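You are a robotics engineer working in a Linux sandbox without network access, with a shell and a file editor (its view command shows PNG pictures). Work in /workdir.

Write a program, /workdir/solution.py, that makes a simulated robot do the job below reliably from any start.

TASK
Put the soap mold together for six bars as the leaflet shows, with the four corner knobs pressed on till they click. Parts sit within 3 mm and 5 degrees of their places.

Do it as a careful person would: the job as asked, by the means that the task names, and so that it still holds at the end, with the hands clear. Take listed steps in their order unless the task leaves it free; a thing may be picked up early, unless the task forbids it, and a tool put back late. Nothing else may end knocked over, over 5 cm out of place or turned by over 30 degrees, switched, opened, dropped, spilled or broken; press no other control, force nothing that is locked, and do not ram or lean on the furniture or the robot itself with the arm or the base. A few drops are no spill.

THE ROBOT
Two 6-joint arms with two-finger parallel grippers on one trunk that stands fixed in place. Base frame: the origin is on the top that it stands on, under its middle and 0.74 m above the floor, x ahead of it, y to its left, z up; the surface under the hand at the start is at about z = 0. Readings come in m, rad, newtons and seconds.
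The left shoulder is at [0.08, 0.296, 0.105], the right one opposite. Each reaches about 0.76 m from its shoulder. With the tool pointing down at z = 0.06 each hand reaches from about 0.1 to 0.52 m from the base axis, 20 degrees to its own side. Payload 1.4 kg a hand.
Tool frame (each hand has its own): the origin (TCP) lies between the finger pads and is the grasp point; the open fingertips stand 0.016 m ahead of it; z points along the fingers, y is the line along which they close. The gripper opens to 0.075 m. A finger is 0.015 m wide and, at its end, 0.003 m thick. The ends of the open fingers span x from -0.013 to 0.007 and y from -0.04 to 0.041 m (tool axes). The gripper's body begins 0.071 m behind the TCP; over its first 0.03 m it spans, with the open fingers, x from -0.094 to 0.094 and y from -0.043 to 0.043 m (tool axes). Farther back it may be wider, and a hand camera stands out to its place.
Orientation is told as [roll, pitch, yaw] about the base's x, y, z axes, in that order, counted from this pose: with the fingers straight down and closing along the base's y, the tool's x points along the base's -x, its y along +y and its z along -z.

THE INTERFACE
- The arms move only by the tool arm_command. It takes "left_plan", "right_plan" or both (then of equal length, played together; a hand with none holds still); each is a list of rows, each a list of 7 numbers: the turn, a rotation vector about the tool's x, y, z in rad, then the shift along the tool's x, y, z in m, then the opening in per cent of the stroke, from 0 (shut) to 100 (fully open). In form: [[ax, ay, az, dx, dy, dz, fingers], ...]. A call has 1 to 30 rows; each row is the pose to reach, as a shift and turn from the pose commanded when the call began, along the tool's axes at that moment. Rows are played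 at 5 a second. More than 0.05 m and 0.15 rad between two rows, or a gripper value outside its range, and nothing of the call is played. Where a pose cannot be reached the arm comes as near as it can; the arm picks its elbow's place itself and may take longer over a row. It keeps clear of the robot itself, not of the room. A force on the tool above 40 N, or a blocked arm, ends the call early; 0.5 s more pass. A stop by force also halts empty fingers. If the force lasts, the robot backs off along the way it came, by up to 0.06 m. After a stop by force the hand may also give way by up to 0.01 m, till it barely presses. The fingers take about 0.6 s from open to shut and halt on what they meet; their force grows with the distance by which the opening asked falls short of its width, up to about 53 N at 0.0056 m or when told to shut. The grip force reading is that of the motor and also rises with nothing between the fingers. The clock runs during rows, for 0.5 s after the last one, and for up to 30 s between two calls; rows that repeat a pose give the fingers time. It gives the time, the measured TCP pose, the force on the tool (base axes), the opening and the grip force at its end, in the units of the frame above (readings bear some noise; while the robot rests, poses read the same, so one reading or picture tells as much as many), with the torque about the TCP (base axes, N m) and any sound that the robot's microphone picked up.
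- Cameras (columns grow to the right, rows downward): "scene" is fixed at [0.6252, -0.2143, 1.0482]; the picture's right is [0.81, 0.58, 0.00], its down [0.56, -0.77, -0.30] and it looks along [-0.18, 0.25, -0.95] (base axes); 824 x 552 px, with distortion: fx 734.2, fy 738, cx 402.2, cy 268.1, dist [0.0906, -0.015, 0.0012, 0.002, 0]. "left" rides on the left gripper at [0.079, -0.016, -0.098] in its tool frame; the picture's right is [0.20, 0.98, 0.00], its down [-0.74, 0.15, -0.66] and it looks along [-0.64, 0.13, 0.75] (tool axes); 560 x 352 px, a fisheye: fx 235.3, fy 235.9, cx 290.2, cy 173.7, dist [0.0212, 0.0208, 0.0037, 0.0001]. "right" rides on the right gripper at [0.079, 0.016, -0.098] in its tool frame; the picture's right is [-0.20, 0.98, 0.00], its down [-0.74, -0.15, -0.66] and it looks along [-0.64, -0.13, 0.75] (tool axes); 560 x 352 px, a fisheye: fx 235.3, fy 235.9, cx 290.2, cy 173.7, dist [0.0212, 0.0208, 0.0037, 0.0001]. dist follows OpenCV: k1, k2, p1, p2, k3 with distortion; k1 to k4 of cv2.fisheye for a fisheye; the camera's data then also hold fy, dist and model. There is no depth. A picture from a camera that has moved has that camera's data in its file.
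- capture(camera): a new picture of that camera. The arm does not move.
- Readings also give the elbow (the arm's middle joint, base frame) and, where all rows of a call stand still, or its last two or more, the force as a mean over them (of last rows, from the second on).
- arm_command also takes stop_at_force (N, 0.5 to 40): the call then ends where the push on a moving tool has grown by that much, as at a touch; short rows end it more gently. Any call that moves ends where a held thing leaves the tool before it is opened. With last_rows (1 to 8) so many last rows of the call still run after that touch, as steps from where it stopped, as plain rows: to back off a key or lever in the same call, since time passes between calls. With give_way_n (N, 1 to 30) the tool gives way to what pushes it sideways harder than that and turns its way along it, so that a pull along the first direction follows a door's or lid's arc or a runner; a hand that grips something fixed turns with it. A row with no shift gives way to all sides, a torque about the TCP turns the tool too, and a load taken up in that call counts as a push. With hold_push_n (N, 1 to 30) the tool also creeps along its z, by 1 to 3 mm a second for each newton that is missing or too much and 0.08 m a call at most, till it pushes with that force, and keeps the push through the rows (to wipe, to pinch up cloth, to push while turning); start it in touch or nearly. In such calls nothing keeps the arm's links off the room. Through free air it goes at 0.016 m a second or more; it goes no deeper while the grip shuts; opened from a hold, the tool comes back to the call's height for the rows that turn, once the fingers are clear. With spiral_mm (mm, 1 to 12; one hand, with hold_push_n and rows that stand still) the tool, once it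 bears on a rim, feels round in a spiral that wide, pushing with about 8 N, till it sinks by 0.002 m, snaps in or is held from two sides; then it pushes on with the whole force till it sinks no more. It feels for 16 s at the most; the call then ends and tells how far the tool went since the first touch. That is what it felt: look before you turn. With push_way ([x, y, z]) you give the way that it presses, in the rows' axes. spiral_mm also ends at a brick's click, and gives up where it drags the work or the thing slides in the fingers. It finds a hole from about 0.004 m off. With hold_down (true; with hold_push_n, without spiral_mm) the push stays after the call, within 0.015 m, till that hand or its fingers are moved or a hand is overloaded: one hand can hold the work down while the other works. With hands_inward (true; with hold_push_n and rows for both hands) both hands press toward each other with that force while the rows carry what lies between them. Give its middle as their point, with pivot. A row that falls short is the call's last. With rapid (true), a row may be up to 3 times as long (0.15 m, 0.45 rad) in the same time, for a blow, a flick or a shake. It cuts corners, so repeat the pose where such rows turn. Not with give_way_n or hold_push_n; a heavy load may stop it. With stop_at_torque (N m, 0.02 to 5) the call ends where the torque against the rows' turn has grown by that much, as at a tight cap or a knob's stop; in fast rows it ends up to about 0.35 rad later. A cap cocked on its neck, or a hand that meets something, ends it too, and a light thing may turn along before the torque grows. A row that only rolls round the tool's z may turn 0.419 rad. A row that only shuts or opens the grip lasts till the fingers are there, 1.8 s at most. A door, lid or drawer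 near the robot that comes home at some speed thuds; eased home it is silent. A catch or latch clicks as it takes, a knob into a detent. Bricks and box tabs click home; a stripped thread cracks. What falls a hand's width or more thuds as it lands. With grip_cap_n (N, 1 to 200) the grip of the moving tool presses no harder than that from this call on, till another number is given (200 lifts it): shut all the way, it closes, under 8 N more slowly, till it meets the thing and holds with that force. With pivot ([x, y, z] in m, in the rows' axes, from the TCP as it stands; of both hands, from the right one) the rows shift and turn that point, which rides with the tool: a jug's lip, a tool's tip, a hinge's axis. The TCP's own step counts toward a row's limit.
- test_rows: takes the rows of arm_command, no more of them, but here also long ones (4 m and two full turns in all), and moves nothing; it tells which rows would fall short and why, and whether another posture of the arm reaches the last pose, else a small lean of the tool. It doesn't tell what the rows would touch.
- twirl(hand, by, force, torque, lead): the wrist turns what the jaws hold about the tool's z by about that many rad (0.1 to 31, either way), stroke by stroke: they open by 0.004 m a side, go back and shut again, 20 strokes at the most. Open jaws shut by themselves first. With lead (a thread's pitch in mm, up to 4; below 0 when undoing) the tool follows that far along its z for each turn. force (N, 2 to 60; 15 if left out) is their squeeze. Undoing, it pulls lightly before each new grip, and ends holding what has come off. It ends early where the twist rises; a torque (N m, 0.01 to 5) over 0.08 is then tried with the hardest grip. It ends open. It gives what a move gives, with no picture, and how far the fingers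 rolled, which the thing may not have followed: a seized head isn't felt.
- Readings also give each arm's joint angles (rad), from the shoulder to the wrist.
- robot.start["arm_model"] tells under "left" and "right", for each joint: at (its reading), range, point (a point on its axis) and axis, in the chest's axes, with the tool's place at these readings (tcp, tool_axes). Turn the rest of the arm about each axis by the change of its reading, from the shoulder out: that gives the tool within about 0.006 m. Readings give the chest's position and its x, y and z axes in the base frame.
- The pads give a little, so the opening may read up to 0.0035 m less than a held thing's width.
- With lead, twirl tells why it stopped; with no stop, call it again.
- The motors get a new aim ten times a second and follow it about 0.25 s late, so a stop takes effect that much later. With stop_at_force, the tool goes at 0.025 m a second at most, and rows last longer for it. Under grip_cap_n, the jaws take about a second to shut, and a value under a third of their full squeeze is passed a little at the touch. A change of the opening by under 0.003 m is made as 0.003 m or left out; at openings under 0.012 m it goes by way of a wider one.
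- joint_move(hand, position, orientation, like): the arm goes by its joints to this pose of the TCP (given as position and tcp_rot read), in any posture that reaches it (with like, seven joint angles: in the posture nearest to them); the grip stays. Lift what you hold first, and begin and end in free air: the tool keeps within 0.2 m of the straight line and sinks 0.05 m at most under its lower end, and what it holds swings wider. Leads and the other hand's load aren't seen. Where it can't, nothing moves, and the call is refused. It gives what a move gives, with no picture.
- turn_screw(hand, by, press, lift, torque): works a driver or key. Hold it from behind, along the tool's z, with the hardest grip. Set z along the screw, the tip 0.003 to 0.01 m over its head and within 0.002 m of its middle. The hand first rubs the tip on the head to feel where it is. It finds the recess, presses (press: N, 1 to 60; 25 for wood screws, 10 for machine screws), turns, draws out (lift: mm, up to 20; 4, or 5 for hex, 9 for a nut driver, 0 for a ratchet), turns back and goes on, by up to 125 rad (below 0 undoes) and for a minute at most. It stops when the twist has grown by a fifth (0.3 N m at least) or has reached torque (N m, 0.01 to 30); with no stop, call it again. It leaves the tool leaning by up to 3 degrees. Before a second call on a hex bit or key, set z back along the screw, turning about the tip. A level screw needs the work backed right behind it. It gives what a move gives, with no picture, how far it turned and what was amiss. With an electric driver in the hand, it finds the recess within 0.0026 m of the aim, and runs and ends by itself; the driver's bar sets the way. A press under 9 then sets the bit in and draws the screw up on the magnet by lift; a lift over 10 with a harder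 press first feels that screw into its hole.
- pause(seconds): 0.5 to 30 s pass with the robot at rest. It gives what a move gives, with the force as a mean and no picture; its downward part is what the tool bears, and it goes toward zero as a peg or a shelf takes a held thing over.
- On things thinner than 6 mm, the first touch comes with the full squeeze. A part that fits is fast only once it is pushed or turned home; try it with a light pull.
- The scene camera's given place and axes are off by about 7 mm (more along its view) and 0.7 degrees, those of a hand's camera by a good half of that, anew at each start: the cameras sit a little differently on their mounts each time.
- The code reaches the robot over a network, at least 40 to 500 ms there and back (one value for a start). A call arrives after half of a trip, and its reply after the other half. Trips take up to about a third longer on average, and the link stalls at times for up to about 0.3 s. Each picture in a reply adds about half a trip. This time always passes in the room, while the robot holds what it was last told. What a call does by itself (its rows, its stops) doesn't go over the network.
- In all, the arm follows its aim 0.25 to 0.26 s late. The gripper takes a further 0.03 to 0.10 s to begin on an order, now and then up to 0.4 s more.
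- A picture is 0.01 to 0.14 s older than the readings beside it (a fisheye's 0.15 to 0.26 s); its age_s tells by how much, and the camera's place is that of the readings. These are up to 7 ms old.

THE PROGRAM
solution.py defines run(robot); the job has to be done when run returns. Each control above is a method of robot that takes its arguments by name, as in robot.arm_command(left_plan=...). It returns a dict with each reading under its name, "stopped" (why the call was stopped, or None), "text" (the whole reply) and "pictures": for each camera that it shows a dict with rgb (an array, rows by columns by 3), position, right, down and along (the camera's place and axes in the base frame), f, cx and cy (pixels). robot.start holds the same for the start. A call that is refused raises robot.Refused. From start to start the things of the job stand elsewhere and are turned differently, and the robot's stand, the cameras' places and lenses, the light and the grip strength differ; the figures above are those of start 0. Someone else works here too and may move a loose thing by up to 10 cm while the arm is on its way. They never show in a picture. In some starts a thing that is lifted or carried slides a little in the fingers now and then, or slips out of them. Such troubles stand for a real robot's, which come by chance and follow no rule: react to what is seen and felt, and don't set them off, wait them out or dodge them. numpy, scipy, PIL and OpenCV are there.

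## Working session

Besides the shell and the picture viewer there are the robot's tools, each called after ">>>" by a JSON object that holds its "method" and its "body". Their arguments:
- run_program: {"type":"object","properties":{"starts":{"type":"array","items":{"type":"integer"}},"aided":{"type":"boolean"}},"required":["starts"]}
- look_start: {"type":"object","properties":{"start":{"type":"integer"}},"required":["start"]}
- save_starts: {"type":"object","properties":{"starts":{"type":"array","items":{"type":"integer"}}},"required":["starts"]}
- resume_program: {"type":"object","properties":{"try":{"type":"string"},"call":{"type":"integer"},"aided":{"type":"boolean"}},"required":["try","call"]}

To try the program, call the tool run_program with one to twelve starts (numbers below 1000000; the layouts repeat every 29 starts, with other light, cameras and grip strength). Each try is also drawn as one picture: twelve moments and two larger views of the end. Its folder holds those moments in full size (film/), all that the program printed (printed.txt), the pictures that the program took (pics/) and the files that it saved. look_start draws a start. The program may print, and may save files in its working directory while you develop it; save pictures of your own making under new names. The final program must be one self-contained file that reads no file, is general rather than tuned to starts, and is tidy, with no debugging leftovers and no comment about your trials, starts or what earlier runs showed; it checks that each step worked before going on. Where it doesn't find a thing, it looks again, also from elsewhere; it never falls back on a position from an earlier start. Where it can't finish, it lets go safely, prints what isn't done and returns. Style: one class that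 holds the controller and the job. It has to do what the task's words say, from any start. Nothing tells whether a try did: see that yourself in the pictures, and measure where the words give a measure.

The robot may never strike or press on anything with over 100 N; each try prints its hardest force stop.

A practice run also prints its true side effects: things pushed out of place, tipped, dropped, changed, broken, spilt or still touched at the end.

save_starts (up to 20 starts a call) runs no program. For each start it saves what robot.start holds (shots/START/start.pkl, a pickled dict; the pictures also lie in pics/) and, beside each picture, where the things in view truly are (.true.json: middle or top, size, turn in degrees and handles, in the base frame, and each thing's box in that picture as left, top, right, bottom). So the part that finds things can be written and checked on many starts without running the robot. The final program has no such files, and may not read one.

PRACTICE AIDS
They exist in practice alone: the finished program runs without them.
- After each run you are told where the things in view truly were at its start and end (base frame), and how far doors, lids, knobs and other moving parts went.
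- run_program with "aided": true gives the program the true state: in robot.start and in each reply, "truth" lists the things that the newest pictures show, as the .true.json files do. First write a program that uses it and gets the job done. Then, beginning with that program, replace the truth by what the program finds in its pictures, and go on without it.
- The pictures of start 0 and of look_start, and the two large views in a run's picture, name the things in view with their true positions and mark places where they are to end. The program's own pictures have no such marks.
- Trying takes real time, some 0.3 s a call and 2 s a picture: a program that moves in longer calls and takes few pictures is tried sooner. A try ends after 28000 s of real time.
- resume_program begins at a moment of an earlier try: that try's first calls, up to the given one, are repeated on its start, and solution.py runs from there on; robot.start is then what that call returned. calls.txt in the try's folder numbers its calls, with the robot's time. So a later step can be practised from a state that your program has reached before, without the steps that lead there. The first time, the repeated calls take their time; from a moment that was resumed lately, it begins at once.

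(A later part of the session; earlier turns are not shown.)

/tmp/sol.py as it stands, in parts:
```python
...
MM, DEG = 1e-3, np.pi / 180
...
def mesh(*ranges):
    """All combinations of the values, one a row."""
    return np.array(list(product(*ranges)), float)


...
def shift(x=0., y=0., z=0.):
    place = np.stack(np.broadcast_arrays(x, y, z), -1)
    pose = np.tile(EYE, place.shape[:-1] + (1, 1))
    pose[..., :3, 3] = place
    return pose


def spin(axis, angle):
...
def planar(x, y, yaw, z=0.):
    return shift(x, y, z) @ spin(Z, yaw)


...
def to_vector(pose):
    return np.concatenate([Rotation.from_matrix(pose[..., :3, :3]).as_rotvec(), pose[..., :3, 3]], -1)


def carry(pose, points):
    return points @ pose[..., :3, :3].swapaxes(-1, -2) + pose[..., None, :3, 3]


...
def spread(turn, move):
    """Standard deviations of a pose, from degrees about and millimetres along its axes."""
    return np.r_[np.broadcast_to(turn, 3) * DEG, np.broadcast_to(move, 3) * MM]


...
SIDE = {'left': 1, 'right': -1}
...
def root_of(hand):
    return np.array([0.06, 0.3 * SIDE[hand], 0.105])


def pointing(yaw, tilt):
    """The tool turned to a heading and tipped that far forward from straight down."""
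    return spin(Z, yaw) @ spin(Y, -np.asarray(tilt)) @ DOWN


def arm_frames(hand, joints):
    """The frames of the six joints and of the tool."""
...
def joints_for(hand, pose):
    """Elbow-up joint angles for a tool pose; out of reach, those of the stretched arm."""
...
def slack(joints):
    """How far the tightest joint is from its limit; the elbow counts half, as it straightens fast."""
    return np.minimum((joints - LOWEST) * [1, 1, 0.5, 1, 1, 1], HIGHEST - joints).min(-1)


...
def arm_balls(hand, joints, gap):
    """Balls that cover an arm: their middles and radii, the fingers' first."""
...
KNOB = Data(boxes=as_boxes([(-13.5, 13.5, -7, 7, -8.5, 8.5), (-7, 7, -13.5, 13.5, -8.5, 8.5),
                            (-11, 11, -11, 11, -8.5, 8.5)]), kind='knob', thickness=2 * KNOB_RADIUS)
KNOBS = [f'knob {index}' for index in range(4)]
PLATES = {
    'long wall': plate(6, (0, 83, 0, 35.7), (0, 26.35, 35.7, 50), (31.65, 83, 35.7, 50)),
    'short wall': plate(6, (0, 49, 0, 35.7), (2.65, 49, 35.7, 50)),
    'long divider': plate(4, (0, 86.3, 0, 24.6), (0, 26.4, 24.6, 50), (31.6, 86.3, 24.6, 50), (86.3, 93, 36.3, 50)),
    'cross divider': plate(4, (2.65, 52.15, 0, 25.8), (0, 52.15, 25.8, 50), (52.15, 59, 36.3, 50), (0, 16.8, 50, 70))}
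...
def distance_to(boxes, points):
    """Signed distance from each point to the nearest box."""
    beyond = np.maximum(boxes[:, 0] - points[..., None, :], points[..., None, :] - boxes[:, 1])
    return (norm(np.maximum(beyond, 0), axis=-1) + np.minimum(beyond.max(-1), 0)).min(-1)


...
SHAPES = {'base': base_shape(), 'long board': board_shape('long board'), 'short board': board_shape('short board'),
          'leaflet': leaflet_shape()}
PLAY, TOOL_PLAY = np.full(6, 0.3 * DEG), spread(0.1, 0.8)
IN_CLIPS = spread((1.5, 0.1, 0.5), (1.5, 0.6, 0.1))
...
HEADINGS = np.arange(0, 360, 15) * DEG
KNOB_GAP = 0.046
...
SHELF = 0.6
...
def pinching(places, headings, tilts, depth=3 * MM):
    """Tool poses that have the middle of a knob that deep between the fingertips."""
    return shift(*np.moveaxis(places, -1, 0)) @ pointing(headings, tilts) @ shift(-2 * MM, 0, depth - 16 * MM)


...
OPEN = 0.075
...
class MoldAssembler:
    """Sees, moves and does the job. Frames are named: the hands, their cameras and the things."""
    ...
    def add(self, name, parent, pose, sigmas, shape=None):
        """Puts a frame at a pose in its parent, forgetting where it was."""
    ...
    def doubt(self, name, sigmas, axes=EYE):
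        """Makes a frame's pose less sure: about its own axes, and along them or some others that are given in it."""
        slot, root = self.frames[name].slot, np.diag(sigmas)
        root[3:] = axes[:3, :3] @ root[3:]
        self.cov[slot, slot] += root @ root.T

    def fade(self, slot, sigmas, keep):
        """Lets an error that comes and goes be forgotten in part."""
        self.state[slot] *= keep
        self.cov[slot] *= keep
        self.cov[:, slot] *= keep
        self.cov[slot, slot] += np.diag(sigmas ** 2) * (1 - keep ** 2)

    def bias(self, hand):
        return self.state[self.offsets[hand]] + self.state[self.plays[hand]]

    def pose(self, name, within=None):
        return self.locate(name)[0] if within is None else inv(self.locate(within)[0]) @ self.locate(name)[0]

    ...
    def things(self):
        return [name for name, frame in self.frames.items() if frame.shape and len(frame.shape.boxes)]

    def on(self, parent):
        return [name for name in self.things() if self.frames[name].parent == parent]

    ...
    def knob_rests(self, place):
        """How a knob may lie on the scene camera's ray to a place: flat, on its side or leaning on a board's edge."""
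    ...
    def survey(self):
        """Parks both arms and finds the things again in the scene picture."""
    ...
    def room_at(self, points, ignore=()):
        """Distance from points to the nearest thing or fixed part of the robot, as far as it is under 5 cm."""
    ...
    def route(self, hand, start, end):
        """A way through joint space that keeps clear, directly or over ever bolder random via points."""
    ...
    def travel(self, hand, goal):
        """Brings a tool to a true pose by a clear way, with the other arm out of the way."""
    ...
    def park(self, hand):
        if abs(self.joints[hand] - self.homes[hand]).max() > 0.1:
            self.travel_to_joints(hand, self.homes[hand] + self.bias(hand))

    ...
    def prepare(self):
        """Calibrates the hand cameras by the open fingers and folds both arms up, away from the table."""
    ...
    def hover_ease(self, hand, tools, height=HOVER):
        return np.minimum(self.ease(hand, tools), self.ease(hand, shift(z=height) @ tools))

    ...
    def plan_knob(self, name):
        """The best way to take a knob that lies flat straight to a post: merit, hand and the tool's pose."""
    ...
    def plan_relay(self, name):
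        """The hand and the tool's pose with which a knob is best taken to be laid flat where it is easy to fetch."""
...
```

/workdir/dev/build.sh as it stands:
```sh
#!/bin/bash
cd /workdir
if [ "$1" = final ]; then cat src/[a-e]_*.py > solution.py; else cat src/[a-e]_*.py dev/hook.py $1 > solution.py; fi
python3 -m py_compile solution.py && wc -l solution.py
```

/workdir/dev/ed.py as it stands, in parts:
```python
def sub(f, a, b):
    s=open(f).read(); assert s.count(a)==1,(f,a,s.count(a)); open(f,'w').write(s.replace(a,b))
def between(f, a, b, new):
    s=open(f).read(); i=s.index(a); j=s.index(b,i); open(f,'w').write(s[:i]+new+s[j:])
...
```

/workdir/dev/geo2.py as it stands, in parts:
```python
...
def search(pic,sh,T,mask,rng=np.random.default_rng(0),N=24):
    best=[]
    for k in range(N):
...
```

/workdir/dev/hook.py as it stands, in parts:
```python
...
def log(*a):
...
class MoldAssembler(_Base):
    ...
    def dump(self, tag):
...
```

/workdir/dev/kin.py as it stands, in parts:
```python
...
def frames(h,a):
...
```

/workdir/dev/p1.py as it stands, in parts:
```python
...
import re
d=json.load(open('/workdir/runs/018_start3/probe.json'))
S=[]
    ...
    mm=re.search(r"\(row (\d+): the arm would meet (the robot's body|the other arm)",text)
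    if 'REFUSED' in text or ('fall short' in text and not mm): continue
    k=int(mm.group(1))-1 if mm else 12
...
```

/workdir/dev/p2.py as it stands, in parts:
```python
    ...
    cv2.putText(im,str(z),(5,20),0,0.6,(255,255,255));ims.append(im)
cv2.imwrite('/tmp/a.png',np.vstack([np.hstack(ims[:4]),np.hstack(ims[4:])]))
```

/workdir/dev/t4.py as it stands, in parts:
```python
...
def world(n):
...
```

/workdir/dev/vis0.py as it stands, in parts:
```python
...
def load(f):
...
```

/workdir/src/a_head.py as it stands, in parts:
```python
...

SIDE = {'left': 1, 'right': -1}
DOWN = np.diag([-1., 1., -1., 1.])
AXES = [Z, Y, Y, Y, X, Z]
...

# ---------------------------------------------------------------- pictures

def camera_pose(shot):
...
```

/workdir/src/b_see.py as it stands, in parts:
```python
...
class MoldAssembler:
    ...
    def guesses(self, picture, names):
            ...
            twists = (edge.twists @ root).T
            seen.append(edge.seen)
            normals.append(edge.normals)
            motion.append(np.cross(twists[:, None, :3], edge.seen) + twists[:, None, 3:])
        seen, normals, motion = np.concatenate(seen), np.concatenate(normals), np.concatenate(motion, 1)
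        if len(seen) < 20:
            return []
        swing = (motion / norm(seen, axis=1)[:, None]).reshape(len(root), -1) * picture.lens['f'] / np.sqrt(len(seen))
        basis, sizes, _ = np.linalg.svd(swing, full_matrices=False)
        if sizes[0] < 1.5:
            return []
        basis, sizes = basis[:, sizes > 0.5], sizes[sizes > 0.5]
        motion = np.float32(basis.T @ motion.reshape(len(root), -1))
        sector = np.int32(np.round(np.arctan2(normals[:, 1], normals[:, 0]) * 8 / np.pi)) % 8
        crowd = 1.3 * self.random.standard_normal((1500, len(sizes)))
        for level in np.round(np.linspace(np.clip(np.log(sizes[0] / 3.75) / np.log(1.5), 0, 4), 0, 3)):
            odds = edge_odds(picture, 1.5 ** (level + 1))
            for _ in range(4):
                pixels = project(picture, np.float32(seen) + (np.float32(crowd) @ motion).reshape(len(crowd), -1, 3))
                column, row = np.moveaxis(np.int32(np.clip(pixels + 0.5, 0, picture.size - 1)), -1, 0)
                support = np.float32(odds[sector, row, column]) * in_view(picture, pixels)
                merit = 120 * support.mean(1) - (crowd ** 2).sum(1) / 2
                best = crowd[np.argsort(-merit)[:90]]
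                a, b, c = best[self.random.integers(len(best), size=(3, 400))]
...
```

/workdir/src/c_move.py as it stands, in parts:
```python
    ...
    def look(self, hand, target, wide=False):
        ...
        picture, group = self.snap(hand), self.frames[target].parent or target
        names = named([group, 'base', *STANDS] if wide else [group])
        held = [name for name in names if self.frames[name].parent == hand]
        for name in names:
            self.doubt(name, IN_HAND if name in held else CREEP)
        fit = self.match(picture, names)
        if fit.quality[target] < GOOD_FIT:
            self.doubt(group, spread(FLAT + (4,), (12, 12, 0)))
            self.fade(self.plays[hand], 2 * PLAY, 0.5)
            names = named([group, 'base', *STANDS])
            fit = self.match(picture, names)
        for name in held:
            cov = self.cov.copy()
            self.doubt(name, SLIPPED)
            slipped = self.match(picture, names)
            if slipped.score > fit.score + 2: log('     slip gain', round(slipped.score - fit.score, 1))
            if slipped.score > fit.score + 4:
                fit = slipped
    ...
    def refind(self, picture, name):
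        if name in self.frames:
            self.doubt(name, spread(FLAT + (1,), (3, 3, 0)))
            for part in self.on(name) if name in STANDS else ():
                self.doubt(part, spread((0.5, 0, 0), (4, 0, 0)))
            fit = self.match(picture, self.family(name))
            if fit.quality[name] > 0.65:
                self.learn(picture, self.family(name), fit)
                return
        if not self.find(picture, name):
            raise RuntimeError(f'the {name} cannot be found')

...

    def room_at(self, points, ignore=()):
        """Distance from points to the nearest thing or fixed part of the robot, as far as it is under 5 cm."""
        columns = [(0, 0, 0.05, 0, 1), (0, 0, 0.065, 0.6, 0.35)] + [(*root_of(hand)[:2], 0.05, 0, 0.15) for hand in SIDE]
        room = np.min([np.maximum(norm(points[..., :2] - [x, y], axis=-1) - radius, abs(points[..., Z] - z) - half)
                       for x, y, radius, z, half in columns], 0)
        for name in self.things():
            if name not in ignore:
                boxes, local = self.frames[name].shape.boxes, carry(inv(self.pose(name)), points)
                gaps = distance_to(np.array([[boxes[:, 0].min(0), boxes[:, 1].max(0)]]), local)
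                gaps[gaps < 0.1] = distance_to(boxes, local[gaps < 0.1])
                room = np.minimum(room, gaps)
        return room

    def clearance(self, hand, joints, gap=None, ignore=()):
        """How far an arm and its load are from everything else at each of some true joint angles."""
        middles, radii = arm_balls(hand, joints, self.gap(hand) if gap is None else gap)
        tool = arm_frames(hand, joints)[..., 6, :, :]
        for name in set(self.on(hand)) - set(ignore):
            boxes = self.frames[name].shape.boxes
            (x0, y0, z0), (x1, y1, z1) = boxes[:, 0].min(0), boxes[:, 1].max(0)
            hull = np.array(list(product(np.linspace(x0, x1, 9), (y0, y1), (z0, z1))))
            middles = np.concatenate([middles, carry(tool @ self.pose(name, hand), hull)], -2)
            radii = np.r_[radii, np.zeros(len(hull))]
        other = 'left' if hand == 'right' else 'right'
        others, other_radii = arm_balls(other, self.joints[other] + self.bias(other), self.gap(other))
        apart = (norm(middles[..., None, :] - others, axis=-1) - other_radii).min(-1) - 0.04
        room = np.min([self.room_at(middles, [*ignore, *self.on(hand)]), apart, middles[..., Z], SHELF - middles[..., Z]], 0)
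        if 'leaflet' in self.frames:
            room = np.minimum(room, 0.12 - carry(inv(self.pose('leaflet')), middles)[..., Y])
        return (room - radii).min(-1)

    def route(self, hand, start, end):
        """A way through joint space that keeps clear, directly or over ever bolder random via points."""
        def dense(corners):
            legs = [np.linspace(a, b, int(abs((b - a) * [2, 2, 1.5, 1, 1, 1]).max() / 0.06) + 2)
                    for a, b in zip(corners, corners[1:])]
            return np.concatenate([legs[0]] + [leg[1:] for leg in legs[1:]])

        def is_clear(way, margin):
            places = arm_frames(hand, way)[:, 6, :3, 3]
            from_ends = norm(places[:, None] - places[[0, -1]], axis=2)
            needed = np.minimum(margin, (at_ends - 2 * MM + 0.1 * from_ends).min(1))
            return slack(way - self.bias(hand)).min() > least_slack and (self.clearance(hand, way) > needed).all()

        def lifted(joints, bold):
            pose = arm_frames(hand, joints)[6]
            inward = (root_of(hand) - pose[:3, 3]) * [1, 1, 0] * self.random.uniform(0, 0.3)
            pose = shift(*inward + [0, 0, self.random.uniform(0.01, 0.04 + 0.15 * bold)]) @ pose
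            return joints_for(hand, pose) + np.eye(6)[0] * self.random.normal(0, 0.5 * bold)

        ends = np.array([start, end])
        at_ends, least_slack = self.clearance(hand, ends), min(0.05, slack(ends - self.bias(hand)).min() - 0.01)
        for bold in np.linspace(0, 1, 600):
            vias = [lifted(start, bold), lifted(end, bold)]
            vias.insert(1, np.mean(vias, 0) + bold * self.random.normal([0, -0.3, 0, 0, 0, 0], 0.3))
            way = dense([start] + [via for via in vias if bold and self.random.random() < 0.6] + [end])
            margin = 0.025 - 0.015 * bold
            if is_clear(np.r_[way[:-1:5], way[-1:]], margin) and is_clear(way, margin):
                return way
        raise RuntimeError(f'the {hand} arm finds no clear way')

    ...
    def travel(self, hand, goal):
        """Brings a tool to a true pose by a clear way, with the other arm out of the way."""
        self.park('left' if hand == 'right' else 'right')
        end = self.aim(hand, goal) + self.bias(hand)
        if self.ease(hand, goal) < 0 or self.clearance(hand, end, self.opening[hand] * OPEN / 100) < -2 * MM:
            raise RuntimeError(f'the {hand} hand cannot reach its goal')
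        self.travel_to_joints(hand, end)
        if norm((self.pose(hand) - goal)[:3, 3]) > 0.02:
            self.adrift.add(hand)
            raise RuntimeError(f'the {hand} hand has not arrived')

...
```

```bash
cd /workdir/dev; cat ed.py; cat t4.py; python3 - <<'EOF'
from ed import *
sub(B,"""        basis, sizes, _ = np.linalg.svd(swing, full_matrices=False)
        if sizes[0] < 1.5:
            return []
        basis, sizes = basis[:, sizes > 0.5], sizes[sizes > 0.5]
""","""        squares, basis = np.linalg.eigh(swing @ swing.T)
        if squares.max() < 1.5 ** 2:
            return []
        basis, sizes = basis[:, squares > 0.25], np.sqrt(squares[squares > 0.25])
""")
sub(B,"np.log(sizes[0] / 3.75)","np.log(sizes.max() / 3.75)")
sub(C,"self.doubt(part, spread((0.5, 0, 0), (4, 0, 0)))","self.doubt(part, spread((1.5, 0, 0.3), (4, 0.5, 0)))")
sub(C,"""            self.fade(self.plays[hand], 2 * PLAY, 0.5)
""","""            self.doubt(target, 2 * IN_CLIPS)
            self.fade(self.plays[hand], 2 * PLAY, 0.5)
""")
between(C,"    def room_at(","    def route(",'''    def room_at(self, points, ignore=()):
        """Distance from points to the nearest thing or foot of the robot, as far as it is under 10 cm."""
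        room = np.min([distance_to_rod(points, foot, foot + [0, 0, 0.05]) for foot in FEET], 0) - 0.055
        for name in self.things():
            if name not in ignore:
                boxes, local = self.frames[name].shape.boxes, carry(inv(self.pose(name)), points)
                gaps = distance_to(np.array([[boxes[:, 0].min(0), boxes[:, 1].max(0)]]), local)
                gaps[gaps < 0.1] = distance_to(boxes, local[gaps < 0.1])
                room = np.minimum(room, gaps)
        return room

    def room_left(self, points):
        """Distance from points to the table, the shelf over it and the wall that the leaflet stands at."""
        room = np.minimum(points[..., Z], SHELF - points[..., Z])
        if 'leaflet' in self.frames:
            leaflet = self.pose('leaflet')
            room = np.minimum(room, 0.085 - (points - leaflet[:3, 3]) @ leaflet[:3, Y].round())
        return room

    def leeway(self, hand, readings, gap):
        """How far an arm is from where the robot would stop it, for the trunk, a shoulder or the parked other arm."""
        middles, radii = arm_balls(hand, readings, gap)
        others, other_radii = arm_balls(OTHER[hand], self.homes[OTHER[hand]], OPEN)
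        own, other = (distance_to_rod(middles, root_of(side) * [1, 1, 0], root_of(side)) for side in (hand, OTHER[hand]))
        own[..., -4:] = 1
        room = np.min([(norm(middles[..., None, :] - others, axis=-1) - other_radii).min(-1) - 0.055,
                       distance_to_rod(middles, *TRUNK) - 0.055, own - 0.085, other - 0.092], 0)
        return (room - radii).min(-1)

    def clearance(self, hand, joints, gap=None, ignore=()):
        """How far an arm and its load are from everything else at each of some true joint angles."""
        gap = self.gap(hand) if gap is None else gap
        middles, radii = arm_balls(hand, joints, gap)
        tool = arm_frames(hand, joints)[..., 6, :, :]
        for name in set(self.on(hand)) - set(ignore):
            boxes = self.frames[name].shape.boxes
            (x0, y0, z0), (x1, y1, z1) = boxes[:, 0].min(0), boxes[:, 1].max(0)
            hull = np.array(list(product(np.linspace(x0, x1, 9), (y0, y1), (z0, z1))))
            middles = np.concatenate([middles, carry(tool @ self.pose(name, hand), hull)], -2)
            radii = np.r_[radii, np.zeros(len(hull))]
        room = np.minimum(self.room_at(middles, [*ignore, *self.on(hand)]), self.room_left(middles))
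        return np.minimum((room - radii).min(-1), self.leeway(hand, joints - self.bias(hand), gap))

''')
sub(C,"self.park('left' if hand == 'right' else 'right')","self.park(OTHER[hand])")
sub(A,"""SIDE = {'left': 1, 'right': -1}
""","""SIDE, OTHER = {'left': 1, 'right': -1}, {'left': 'right', 'right': 'left'}
FEET = np.array([(0.06, 0.3, 0), (0.06, -0.3, 0), (0, 0, 0)])
TRUNK = np.array([(0.01, 0, 0), (-0.2, 0, 0.6)])
""")
sub(A,'''# ---------------------------------------------------------------- pictures
''','''def distance_to_rod(points, start, end):
    share = np.clip((points - start) @ (end - start) / norm(end - start) ** 2, 0, 1)
    return norm(points - start - share[..., None] * (end - start), axis=-1)


# ---------------------------------------------------------------- pictures
''')
EOF
```

```text
def sub(f, a, b):
    s=open(f).read(); assert s.count(a)==1,(f,a,s.count(a)); open(f,'w').write(s.replace(a,b))
def between(f, a, b, new):
    s=open(f).read(); i=s.index(a); j=s.index(b,i); open(f,'w').write(s[:i]+new+s[j:])
A,B,C,D=['/workdir/src/'+x for x in ('a_head.py','b_see.py','c_move.py','d_job.py')]
from lib import *
def world(n):
    r=Fake(n);m=MoldAssembler(r);pic=m.snap('scene');f=f'/tmp/world{n}.pkl'
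    if os.path.exists(f):
        m.state,m.cov,fr=pickle.load(open(f,'rb'))
        for k,(slot,parent,rest) in fr.items(): m.frames[k]=Data(slot=slot,parent=parent,rest=rest,shape=SHAPES.get(k) or PLATES.get(k[:-2]))
    else:
        for name in ('long board','short board','base'): m.find(pic,name)
        lf=[x for x in r.true if 'leaflet' in x['name']]
        m.add('leaflet',None,planar(*lf[0]['centre'][:2],lf[0].get('yaw',0)*DEG) if lf else planar(0.64,0.22,-90*DEG),spread(0,0),SHAPES['leaflet'])
        pickle.dump((m.state,m.cov,{k:(v.slot,v.parent,v.rest) for k,v in m.frames.items()}),open(f,'wb'))
    sb=min([x for x in r.true if x['name']=='parts board'],key=lambda x:norm(m.pose('short board')[:2,3]-x['centre'][:2]))
    off=np.r_[m.pose('short board')[:2,3]-sb['centre'][:2],0]
    m.spot_knobs(pic)
    for h in SIDE: m.joints[h]=m.homes[h]=np.array([m.joints[h][0],-0.55,1.4,1.35,0,0])
    return r,m,pic,off
if __name__=='__main__':
  import resource
  for n in map(int,sys.argv[1:]):
    r,m,pic,off=world(n);t=time.time();pull,h=m.pull_needed();o=f"{n} pull {(pull@m.pose('long board')-m.pose('long board'))[:2,3]} {yaw_of(pull)/DEG:.0f} "
    f=lambda T:f'({T[0,3]:.2f},{T[1,3]:.2f},{wrap(yaw_of(T),np.pi)/DEG:.0f})'
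    for c in range(5):
        b=m.pose('base')[None];w=m.workability(b,pull)[0];room=m.fetch_room(b,pull)[0];o+=f'{f(b[0])} w{w:.2f} r{room*1000:.0f} '
        if m.base_is_handy(pull): break
        try: hand,grip,width,way,end=m.plan_tow(pull)
        except RuntimeError as e: o+=str(e);break
        o+=f'[{hand[0]} t{np.arcsin(-grip[2,0])/DEG:.0f}] {m.base_room(way).min()*1000:.0f} ';m.add('base',None,end,spread(0,0));m.tows+=1
    print(o,f'{time.time()-t:.1f}s',resource.getrusage(0).ru_maxrss//1024,flush=True)
```

```bash
cd /workdir/dev; export OMP_NUM_THREADS=1 OPENBLAS_NUM_THREADS=1; grep -n "def leeway\|def room_left\|def distance_to_rod\|eigh(swing" ../src/*.py; cat > t8.py <<'EOF'
# coverage of knob places: can a flat knob be looked at and taken?
from t4 import *
n=int(sys.argv[1]);r,m,pic,off=world(n)
for k in m.things():
    if k[:-2] in PLATES or k in KNOBS: m.frames[k].shape=None
if m.pose('base')[0,3]>0.44 and m.pose('short board')[1,3]<0.3: m.add('base',None,planar(0.43,-0.17,-60*DEG),spread(0,0))
xs,ys=(np.arange(0.46,-0.03,-0.03),np.arange(0.34,-0.12,-0.03)) if n not in(2,22,25) else (np.arange(0.62,0.15,-0.03),np.arange(0.7,0.25,-0.03))
print('     ',' '.join(f'{y:5.2f}' for y in ys))
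name='knob 0'
for x in xs:
    o=f'{x:5.2f} '
    for y in ys:
        m.frames[name].shape=None
        z=0.01*(distance_to(SHAPES['short board'].boxes[:1],carry(inv(m.pose('short board')),np.array([[x,y,0.005]])))[0]<0)
        if m.room_at(np.array([x,y,z+0.016])[None])[0]<0.0145: o+='      ';continue
        m.add(name,None,shift(x,y,z+0.0085),spread(0,0),KNOB)
        merit,hand,tool=m.plan_knob(name);c=hand and hand[0].upper()
        if not hand:
            try: hand,tool=m.plan_relay(name);c=hand[0]
            except RuntimeError: o+='   -- ';continue
        t=time.time()
        try: m.route(hand,m.homes[hand],joints_for(hand,shift(z=0.05)@tool));c+=f'{min(time.time()-t,9):.0f}'
        except RuntimeError: c+='!'
        o+=f'   {c} '
    print(o,flush=True)
EOF
(python3 t8.py 27 > /tmp/c27.txt &  python3 t8.py 2 > /tmp/c2.txt; wait); cat /tmp/c27.txt /tmp/c2.txt
```

```text
../src/a_head.py:321:def distance_to_rod(points, start, end):
../src/b_see.py:169:        squares, basis = np.linalg.eigh(swing @ swing.T)
../src/c_move.py:79:    def room_left(self, points):
../src/c_move.py:87:    def leeway(self, hand, readings, gap):
       0.34  0.31  0.28  0.25  0.22  0.19  0.16  0.13  0.10  0.07  0.04  0.01 -0.02 -0.05 -0.08 -0.11
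 0.46                            L0    L0    L0    L0    L0    L0    R0    R0    R0                   
 0.43                            L0    L0    L0    L0    L0    R0    R0    R0    R0                   
 0.40                            L0    L0    L0    L0    R0    R0    R0    R0    R0                   
 0.37                            L0    L0    L0    R0    R0    R0    R0    R0    R0    R0             
 0.34                            L0    L0    L0    L0    R0    R0    R0    R0    R0    R0             
 0.31                                              R0          R0    R0    R0    R0    R0    R0       
 0.28    l0    l0    L0    L0                      R0          R0    R0    R0    R0    R0    R0    R0 
 0.25    L0    L0    L0    L0                      R0          R0    R0    R0    R0    R0    R0    R0 
 0.22    L0    L0    L0    L0          R0          R0          R0    R0    R0    R0    R0    R0    R0 
 0.19    L0    l0    l0    L0                      R0          R0    R0    R0    R0    R0    R0    R0 
 0.16    --    --    l0    l0          R0          R0          R0    R0    R0    R0    R0    R0    R0 
 0.13    --    --    --    --                      R0          R0    R0    R0    R0    R0    R0    R0 
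 0.10                                  l0    R0    R0    R0    R0    R0    R0    R0    R0    R0    R0 
 0.07                            --    l0    R0    R0    R0    R0    L0    L0    R0    R0    R0    R0 
 0.04                            --    r0    R0    R0    R0    L!                            R0    R0 
 0.01                      --    --    l0    R0    R0    R0    --                            r0    R0 
-0.02    --    --    --    l!    l!    L0    R!    R1    R0    l!                            r0    R0 
       0.70  0.67  0.64  0.61  0.58  0.55  0.52  0.49  0.46  0.43  0.40  0.37  0.34  0.31  0.28
 0.62    --    --    --    l0    l0    l0    L0    L0    --                                     
 0.59    --    l0    l0    l0    L0    L0    L0    L0    l0                                     
 0.56    l0    l0    L0    L0    L0    L0    L0    L0    L0                                     
 0.53    l0    L0    L0    L0    L0    L0    L0    L0    L0                                     
 0.50    L0    L0    L0          L0    L0    L0    L0    L0    L0    L0          L0    L0    L0 
 0.47    L0    L0    L0                                        L0                L0    L0    L0 
 0.44    L0    L0    L0          L0    L0    L0    L0    L0    L0    L0          L0    L0    L0 
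 0.41    L0    L0    L0                                        L0                L0    L0       
 0.38    L0    L0    L0                            L0          L0                L0    L0       
 0.35    L0    L0    L0          L0    L0    L0    L0    L0    L0    L0          L0    L0       
 0.32    L0    L0    L0          L0    L0    L0    L0    L0    L0    L0          L0    L0       
 0.29    L0    L0    L0          L0    L0    L0    L0    L0    L0    L0          L0    L0       
 0.26    L0    L0    L0                                                          L0             
 0.23    L0    L0    L0    L0    L0    L0    L0    L0    L0    L0    L0    L0    L0             
 0.20    L0    L0    L0    L0    L0    L0    L0    L0    L0    L0    L0    L0    L0             
 0.17    L0    L0    L0    L0    L0    L0    L0    L0    L0    L0    L0    L0    l0    l0    -- 
```

```bash
cd /workdir/dev; export OMP_NUM_THREADS=1 OPENBLAS_NUM_THREADS=1; cat > x.py <<'EOF'
from t4 import *
n=27;r,m,pic,off=world(n)
for k in m.things():
    if k[:-2] in PLATES or k in KNOBS: m.frames[k].shape=None
m.add('base',None,planar(0.43,-0.17,-60*DEG),spread(0,0));name='knob 0'
for x,y in ((0.04,0.07),(-0.02,0.25),(-0.02,0.16),(-0.02,0.07)):
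    m.add(name,None,shift(x,y,0.0085),spread(0,0),KNOB)
    merit,hand,tool=m.plan_knob(name)
    if not hand: hand,tool=m.plan_relay(name)
    j=joints_for(hand,shift(z=0.05)@tool);way=np.linspace(m.homes[hand],j,20)
    print(hand,j);print((m.clearance(hand,way)/MM).round());print((m.leeway(hand,way,0.046)/MM).round())
EOF
python3 x.py; timeout 550 python3 t7.py $(seq 0 28) | cut -c1-200
```

```text
left [-1.493 -0.385  2.37   0.798  0.39   0.792]
[21. 29. 37. 39. 33. 28. 23. 18. 15. 11.  8.  6.  4.  3.  2.  2.  2.  3.  4.  5.]
[119. 119. 119. 120. 120. 116. 109. 102.  95.  88.  81.  75.  68.  62.  57.  52.  47.  39.  24.  15.]
left [-2.447  0.143  2.194  1.414  0.052 -0.075]
[ 21.  28.  37.  35.  31.  30.  32.  35.  41.  48.  54.  30.   6. -18. -21. -20. -29. -15.  13.   5.]
[119. 120. 120. 121. 122. 117. 110. 104.  97.  90.  67.  40.   6. -18. -21. -20. -29. -15.  13.   4.]
right [ 1.74   0.759  0.972  1.241 -0.201 -0.861]
[ 21.  19.  19.  20.  22.  27.  32.  40.  49.  59.  71.  77.  53.  30.  29.  31.  29.  -6. -16.   5.]
[119. 120. 122. 123. 124. 126. 127. 128. 130. 131. 106.  77.  53.  30.  29.  31.  29.  -6. -16.   5.]
left [-2.458 -0.285  2.477  0.858 -0.516  1.755]
[ 21.  30.  36.  26.  18.  11.   6.   2.  -0.  -1.  -0.   2.   6.  10. -10. -16. -31. -31. -23.   6.]
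[119. 119. 120. 120. 120. 120. 121. 121. 121. 121.  92.  65.  42.  15. -10. -16. -18. -18. -16.   6.]
0 r0.25 r0.25 [[0.354 0.152] t32 l3] r0.25
1 r0.25 r0.25 r0.25 [[0.17  0.222] t32 l17]
2 l0.25 l0.25 [[0.348 0.367] t32 l2] l0.25
3 r0.18 [[0.093 0.078] t32 r3] r0.25 r0.25
4 [[0.101 0.155] t32 l2] [[0.345 0.074] t32 l8] [[0.348 0.169] t32 l3] r0.25
5 r0.25 r0.25 r0.25 r0.25
6 [[0.099 0.039] t32 r7] r0.25 r0.25 [[0.349 0.219] t88 l38 l58 X l48 l13 r13 X l38]
7 r0.25 r0.25 [[0.113 0.218] t32 X] r0.25
8 r0.25 r0.25 r0.25 r0.17
9 r0.25 r0.24 [[0.088 0.052] t88 l8 X X X r53 X X X] [[0.343 0.16 ] t32 l7]
10 [[ 0.1 -0. ] t32 l7] r0.25 [[0.349 0.182] t32 l3] [[0.136 0.218] t32 l32]
11 [[0.094 0.104] t32 l7] r0.25 r0.25 r0.25
12 r0.25 r0.25 [[0.092 0.178] t0 l5] r0.25
13 [[ 0.338 -0.011] t32 r3] r0.14 [[0.08  0.075] t88 l13 l13 X r58 r18 l58 X r8] r0.25
14 [[0.117 0.002] t32 l7] [[0.365 0.055] t32 l7] r0.25 r0.25
15 r0.25 r0.25 r0.25 r0.25
16 r0.25 r0.25 r0.25 [[0.35  0.014] t88 l43 l13 X l13 l8 r8 X r33]
17 r0.25 r0.25 [[0.097 0.127] t32 r2] [[0.358 0.13 ] t88 l38 l23 X l8 r8 l8 X l43]
18 [[0.095 0.088] t32 r7] r0.25 r0.25 [[0.165 0.227] t32 l22]
19 r0.25 [[0.358 0.21 ] t32 l8] r0.25 r0.25
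20 r0.25 r0.25 r0.25 [[0.112 0.204] t0 r0]
21 [[0.128 0.018] t32 r7] r0.25 [[0.123 0.217] t32 X] r0.25
22 l0.25 l0.25 [[0.277 0.625] t88 X l43 l43 l28 X l8 l8 l13] l0.25
23 r0.25 r0.25 r0.25 r0.25
24 r0.25 r0.25 [[0.104 0.178] t32 l7] r0.25
25 [[0.435 0.593] t32 l7] l0.25 l0.25 l0.25
26 [[0.09  0.132] t32 l7] r0.25 r0.25 [[0.35  0.099] t88 l38 l23 X l13 l8 l8 X l43]
27 [[0.087 0.101] t32 r2] r0.25 r0.25 [[0.192 0.223] t32 l3]
28 r0.25 [[0.156 0.223] t32 l27] r0.25 [[0.35  0.128] t32 l2]
```

```bash
cd /workdir; cat > dev/ex7.py <<'EOF'
def run(robot):
    import json
    m = MoldAssembler(robot)
    m.prepare()
    m.survey()
    out = []
    rnd = np.random.default_rng(2)
    for hand, start in (('right', shift(0.22, 0.1, 0.15) @ pointing(1.2, 0.4)), ('left', shift(0.27, 0.17, 0.15) @ pointing(-0.5, 0.))):
        m.opening[hand] = 100 * KNOB_GAP / OPEN
        m.travel(hand, start)
        n = 0
        while n < 700:
            a, r = rnd.uniform(-2.0, 0.6), rnd.uniform(0.07, 0.17)
            p = np.array([0.06 + r * np.cos(a), 0.3 + r * np.sin(a), rnd.choice([0.014, 0.014, 0.04, 0.07])])
            tool = shift(*p) @ spin(Z, rnd.uniform(-np.pi, np.pi)) @ spin(X, rnd.uniform(-0.4, 0.4)) @ pointing(0, rnd.uniform(-50, 50) * DEG) @ shift(z=-0.013)
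            j = joints_for(hand, tool)
            if slack(j) < 0.03 or not -0.06 < m.leeway(hand, j, KNOB_GAP) < 0.015: continue
            way = arm_frames(hand, np.linspace(m.joints[hand], j, 21)[1:])[:, 6]
            rows = np.c_[to_vector(inv(m.command[hand]) @ way), np.full(len(way), m.opening[hand])]
            try:
                text = robot.test_rows(**{hand + '_plan': rows.tolist()})['text']
            except robot.Refused as e:
                text = 'REFUSED ' + str(e)
            out.append((hand, m.joints[hand].tolist(), j.tolist(), m.joints[OTHER[hand]].tolist(), text))
            n += 1
        json.dump(out, open('probe.json', 'w'))
        m.park(hand)
EOF
dev/build.sh dev/ex7.py
```

```text
1899 solution.py
```

>>> {"method": "run_program", "body": {"starts": [7], "aided": true}}

```text
start 7: the program ran to its end; ended at 286 s after 1411 calls; force stops 0; side effects: none; picture: runs/019_start7/film.png
truly, at the start (base frame, m): soap mold base middle [0.503, 0.014, 0.042], turned -4.0 degrees; long mold wall middle [0.78, 0.034, 0.035], turned 1.0 degrees; short mold wall middle [0.144, 0.133, 0.035], turned 89.0 degrees; cross divider middle [0.248, 0.131, 0.045], turned 89.0 degrees; long mold wall middle [0.779, 0.104, 0.035], turned 1.0 degrees; short mold wall middle [0.196, 0.132, 0.035], turned 89.0 degrees; cross divider middle [0.3, 0.129, 0.045], turned 89.0 degrees; long divider middle [0.779, 0.174, 0.035], turned 1.0 degrees; corner knob middle [0.105, 0.07, 0.019], turned 153.0 degrees; corner knob middle [0.217, 0.028, 0.019], turned -48.0 degrees; corner knob middle [0.121, 0.22, 0.014], turned 178.0 degrees; corner knob middle [0.35, 0.002, 0.009], turned 22.0 degrees; soap mold leaflet middle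 [0.487, 0.348, 0.133], turned 1.0 degrees; parts board middle [0.215, 0.086, 0.012], turned -1.0 degrees; parts board middle [0.78, 0.099, 0.012], turned 1.0 degrees
truly, at the end (base frame, m): soap mold base middle [0.503, 0.014, 0.042], turned -4.0 degrees; long mold wall middle [0.78, 0.034, 0.035], turned 1.0 degrees; short mold wall middle [0.144, 0.133, 0.035], turned 89.0 degrees; cross divider middle [0.248, 0.131, 0.045], turned 89.0 degrees; long mold wall middle [0.779, 0.104, 0.035], turned 1.0 degrees; short mold wall middle [0.196, 0.132, 0.035], turned 89.0 degrees; cross divider middle [0.3, 0.129, 0.045], turned 89.0 degrees; long divider middle [0.779, 0.174, 0.035], turned 1.0 degrees; corner knob middle [0.105, 0.07, 0.019], turned 153.0 degrees; corner knob middle [0.217, 0.028, 0.019], turned -48.0 degrees; corner knob middle [0.121, 0.22, 0.014], turned 178.0 degrees; corner knob middle [0.35, 0.002, 0.009], turned 22.0 degrees; soap mold leaflet middle [0.487, 0.348, 0.133], turned 1.0 degrees; parts board middle [0.215, 0.086, 0.012], turned -1.0 degrees
```

```bash
cd /workdir/dev; export OMP_NUM_THREADS=1 OPENBLAS_NUM_THREADS=1; cat > p5.py <<'EOF'
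from lib import *
import re
S=[]
for f,N in (('018_start3',12),('019_start7',20)):
  for hand,j0,j1,jo,text in json.load(open(f'/workdir/runs/{f}/probe.json')):
    way=np.linspace(j0,j1,N+1)[1:]
    mm=re.search(r"\(row (\d+): the arm would meet (the robot's body|the other arm|itself)",text)
    if 'REFUSED' in text or ('fall short' in text and not mm): continue
    k=int(mm.group(1))-1 if mm else N
    if k: S.append((hand,way[k-1],np.array(jo),0))
    if mm: S.append((hand,way[k],np.array(jo),1 if 'body' in mm.group(2) else 2))
lab=np.array([s[3] for s in S]);hands=np.array([SIDE[s[0]] for s in S])
F=np.array([arm_frames(s[0],s[1]) for s in S])
M=np.array([arm_balls(h,j,KNOB_GAP)[0] for h,j,jo,l in S]);rad=arm_balls('left',S[0][1],KNOB_GAP)[1]
if __name__=='__main__':
    print(np.bincount(lab))
    import collections
    print(collections.Counter(re.sub(r'[\d.]+','',t[4].split('(row')[-1].split(';')[0]) for t in json.load(open('/workdir/runs/019_start7/probe.json'))))
    # nearest root coordinates
    T=F[:,6];side=np.sign(T[:,1,3]);near=np.hypot(T[:,0,3]-0.06,abs(T[:,1,3])-0.3)<0.2
    im=np.full((700,1400,3),255,np.uint8)
    for i in np.flatnonzero(near&(T[:,2,3]<0.06)):
        p=T[i,:3,3];own=side[i]==hands[i]
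        cv2.circle(im,(int(350+700*own-(abs(p[1])-0.3)*1700),int(350-(p[0]-0.06)*1700)),3,[(0,160,0),(0,0,255),(255,0,0)][lab[i]],-1)
    for o in (0,1): cv2.circle(im,(350+700*o,350),170,(0,0,0),1)
    cv2.imwrite('/tmp/a.png',im)
EOF
python3 p5.py
```

```text
[2398  976  150]
Counter({" : the arm would meet the robot's body": 715, 'every row is in reach': 550, ' : the arm would meet the other arm': 133, ' : joint  at its end ( is at the shoulder)': 2})
```

View /tmp/a.png

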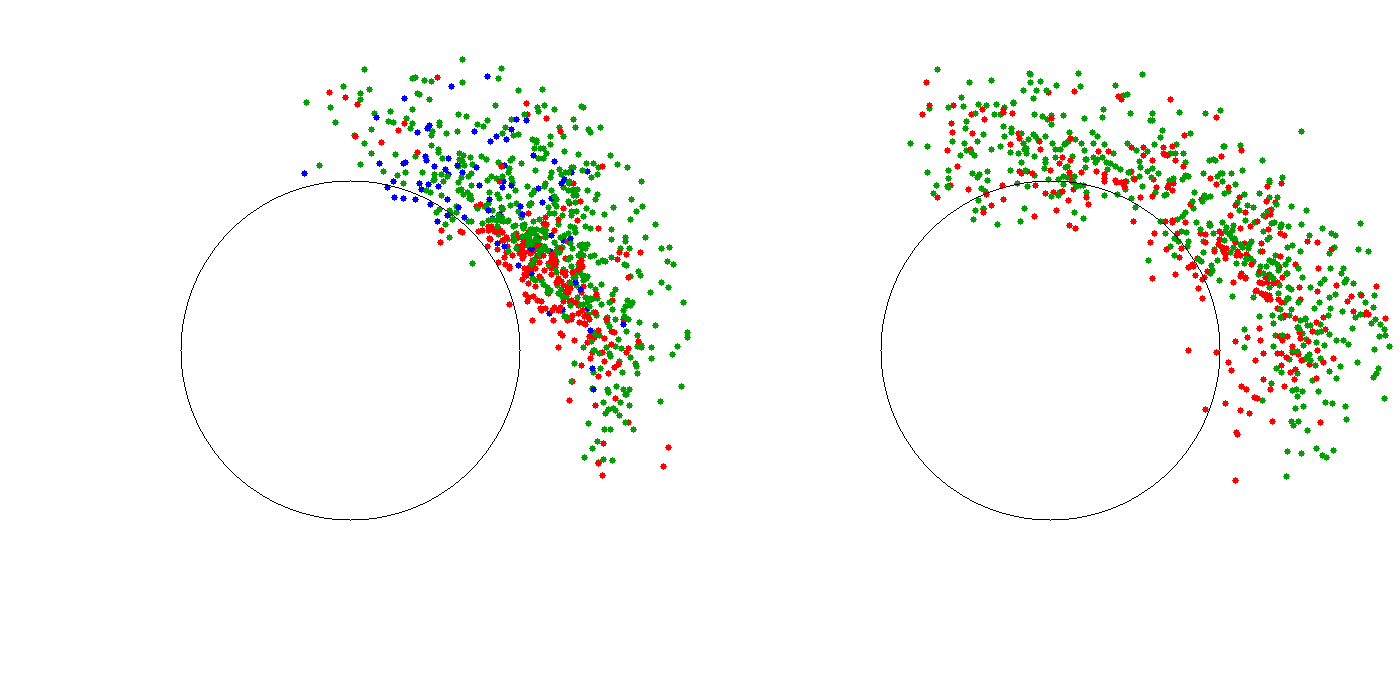

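```bash
cd /workdir/dev; export OMP_NUM_THREADS=1 OPENBLAS_NUM_THREADS=1; cat > p6.py <<'EOF'
from p5 import *
from scipy.optimize import differential_evolution
O=np.array([arm_balls(OTHER[h],jo,OPEN)[0] for h,j,jo,l in S])
Mm=M.copy();Mm[...,1]=abs(Mm[...,1])
ap=(norm(M[:,:,None]-O[:,None],axis=-1)-rad).min(2)-rad
# the group of each ball
grp=np.array([0]*18+[1]*4+[2]*2+[3]*3+[4]*6)
ownupper=np.zeros(len(rad));ownupper[-2:]=1
def cl(p,parts=False):
    L,z0,r1,H,r2,rp,ra=p[:7];extra=np.r_[0,p[7:11]][grp]
    a=distance_to_rod(Mm,np.array([0.06,0.3-L,z0]),np.array([0.06,0.3+L,z0]))-r1-rad
    b=distance_to_rod(Mm,np.array([0.06,0.3,0]),np.array([0.06,0.3,H]))-r2-rad+ownupper
    c=distance_to_rod(M,np.array([p[11],0,0]),np.array([p[11]+p[12],0,0.6]))-rp-rad
    P=np.stack([a,b,c,ap-ra])-extra
    return P if parts else P.min((0,2))
def cost(p):
    c=cl(p);return (2*np.tanh(np.maximum(c[lab>0]+0.002,0)/0.01).sum()+np.tanh(np.maximum(0.002-c[lab==0],0)/0.015).sum())
for extras in (0.00001,0.03):
    r=differential_evolution(cost,[(0.02,0.12),(-0.05,0.08),(0.02,0.1),(0.03,0.16),(0.03,0.1),(0.02,0.08),(0.02,0.08)]+[(-extras,extras)]*4+[(-0.02,0.03),(-0.3,0)],maxiter=45,popsize=6,seed=0,polish=False)
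    c=cl(r.x);print(r.x.round(3),r.fun,'bad passed',(c[lab>0]>0).sum(),(c[lab>0]>0.004).sum(),(c[lab>0]>0.01).sum(),'ok barred',(c[lab==0]<0).sum(),(c[lab==0]<-0.01).sum(),(c[lab==0]<-0.02).sum(),flush=True)
EOF
python3 p6.py
```

```text
[ 0.073  0.031  0.048  0.106  0.066  0.046  0.041  0.     0.    -0.     0.     0.015 -0.237] 389.2736839671801 bad passed 149 59 19 ok barred 496 84 13
[ 0.072  0.025  0.052  0.114  0.063  0.052  0.03   0.004 -0.006  0.017 -0.01   0.015 -0.28 ] 368.95691765571354 bad passed 134 46 16 ok barred 484 75 10
```

```bash
cd /workdir/dev; export OMP_NUM_THREADS=1 OPENBLAS_NUM_THREADS=1; python3 - <<'EOF'
from ed import *
between(C,"    def leeway(","    def clearance(",'''    def leeway(self, hand, readings, gap):
        """How far an arm is from where the robot would stop it, for its own body or the parked other arm."""
        middles, radii = arm_balls(hand, readings, gap)
        others, other_radii = arm_balls(OTHER[hand], self.homes[OTHER[hand]], OPEN)
        room = (norm(middles[..., None, :] - others, axis=-1) - other_radii).min(-1) - 0.043
        for start, end, radius in BODY:
            room[..., :-2] = np.minimum(room, distance_to_rod(middles, start, end) - radius)[..., :-2]
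        return (room - radii).min(-1)

''')
sub(A,"""TRUNK = np.array([(0.01, 0, 0), (-0.2, 0, 0.6)])
""","""BODY = [(FEET[2] + [0.015, 0, 0], FEET[2] + [-0.13, 0, 0.6], 0.048)] + [rod for foot in FEET[:2] for rod in (
    (foot, foot + [0, 0, 0.106], 0.068), (foot + [0, -0.073, 0.031], foot + [0, 0.073, 0.031], 0.05))]
""")
EOF
cat > x.py <<'EOF'
from t4 import *
for n in (7,21,10,20,24,12,28):
    r,m,pic,off=world(n)
    for k in m.things():
        if k[:-2] in PLATES or k in KNOBS: m.frames[k].shape=None
    m.add('base',None,planar(0.43,-0.17,-60*DEG),spread(0,0));name='knob 0'
    x=min([x for x in r.true if 'knob' in x['name']],key=lambda x:norm(np.array(x['centre'][:2])-[0.06,0.27]));c=np.array(x['centre'])
    m.add('short board',None,shift(*-off)@m.pose('short board'),spread(0,0))
    rests=[p for p,s in m.knob_rests(c) if abs(np.arccos(p[2,2])/DEG-x['tilt'])<15 and abs(p[2,3]-c[2])<0.004]
    m.add(name,None,rests[0],spread(0,0),KNOB);P=m.pose(name);ax=P[:3,2];lean=norm(ax[:2])
    h,t=mesh(HEADINGS,np.arange(-135,136,5)*DEG).T
    tools=shift(*6*MM*lean*ax[Z]*ax)@P@pinching(np.zeros(3),h,t,(3+4*lean**2)*MM)
    print(n,c,x['tilt'],off)
    for hand in SIDE:
        ok=(m.hover_ease(hand,tools,0.05)>0.03)&(tools[:,2,2]<-0.5)
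        j=joints_for(hand,tools[ok]);lw=m.leeway(hand,j,KNOB_GAP)
        L=m.leeway;m.leeway=lambda *a:1;cl=m.clearance(hand,j,KNOB_GAP,[name]);m.leeway=L
        g=np.flatnonzero(cl>0);g=g[np.argsort(-lw[g])[:3]]
        print('  ',hand,len(np.flatnonzero(cl>0)),[(round(lw[i]*1000),round(cl[i]*1000),round(h[ok][i]/DEG),round(t[ok][i]/DEG)) for i in g])
EOF
python3 x.py
```

```text
7 [0.121 0.22  0.014] 26 [-0.009 -0.001  0.   ]
   left 71 [(3, 0, 255, -45), (0, 2, 240, -45), (-5, 4, 225, -45)]
   right 21 [(-10, 7, 30, 60), (-10, 7, 30, 65), (-10, 7, 30, 70)]
21 [0.118 0.215 0.014] 32 [0.005 0.002 0.   ]
   left 73 [(8, 7, 165, -50), (8, 6, 165, -55), (8, 3, 165, -60)]
   right 71 [(8, 6, 165, -55), (8, 3, 165, -60), (7, 7, 150, -50)]
10 [0.137 0.22  0.015] 36 [-0.001 -0.002  0.   ]
   left 56 [(12, 2, 240, -45), (9, 4, 225, -50), (7, 4, 225, -45)]
   right 22 [(5, 7, 30, 65), (5, 7, 30, 70), (2, 1, 15, 75)]
20 [0.112 0.209 0.019] 0 [ 0.001 -0.005  0.   ]
   left 88 [(6, 2, 345, -35), (6, 4, 345, -30), (6, 5, 345, -25)]
   right 62 [(3, 5, 150, 45), (3, 5, 330, -35), (3, 6, 330, -30)]
24 [0.101 0.171 0.014] 32 [0.003 0.008 0.   ]
   left 149 [(19, 2, 120, -35), (19, 2, 120, -40), (18, 2, 120, -30)]
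   right 115 [(19, 2, 300, 60), (18, 2, 300, 55), (16, 2, 300, 50)]
12 [0.095 0.176 0.009] 0 [-0.003  0.002  0.   ]
   left 37 [(0, 0, 345, -30), (-1, 1, 345, -25), (-2, 2, 345, -20)]
   right 35 [(0, 0, 345, -30), (-1, 1, 345, -25), (-2, 2, 345, -20)]
28 [0.16  0.222 0.015] 33 [-0.004  0.001  0.   ]
   left 135 [(33, 2, 240, -45), (31, 4, 225, -50), (28, 4, 225, -45)]
   right 24 [(26, 7, 30, 65), (26, 7, 30, 70), (23, 2, 15, 75)]
```

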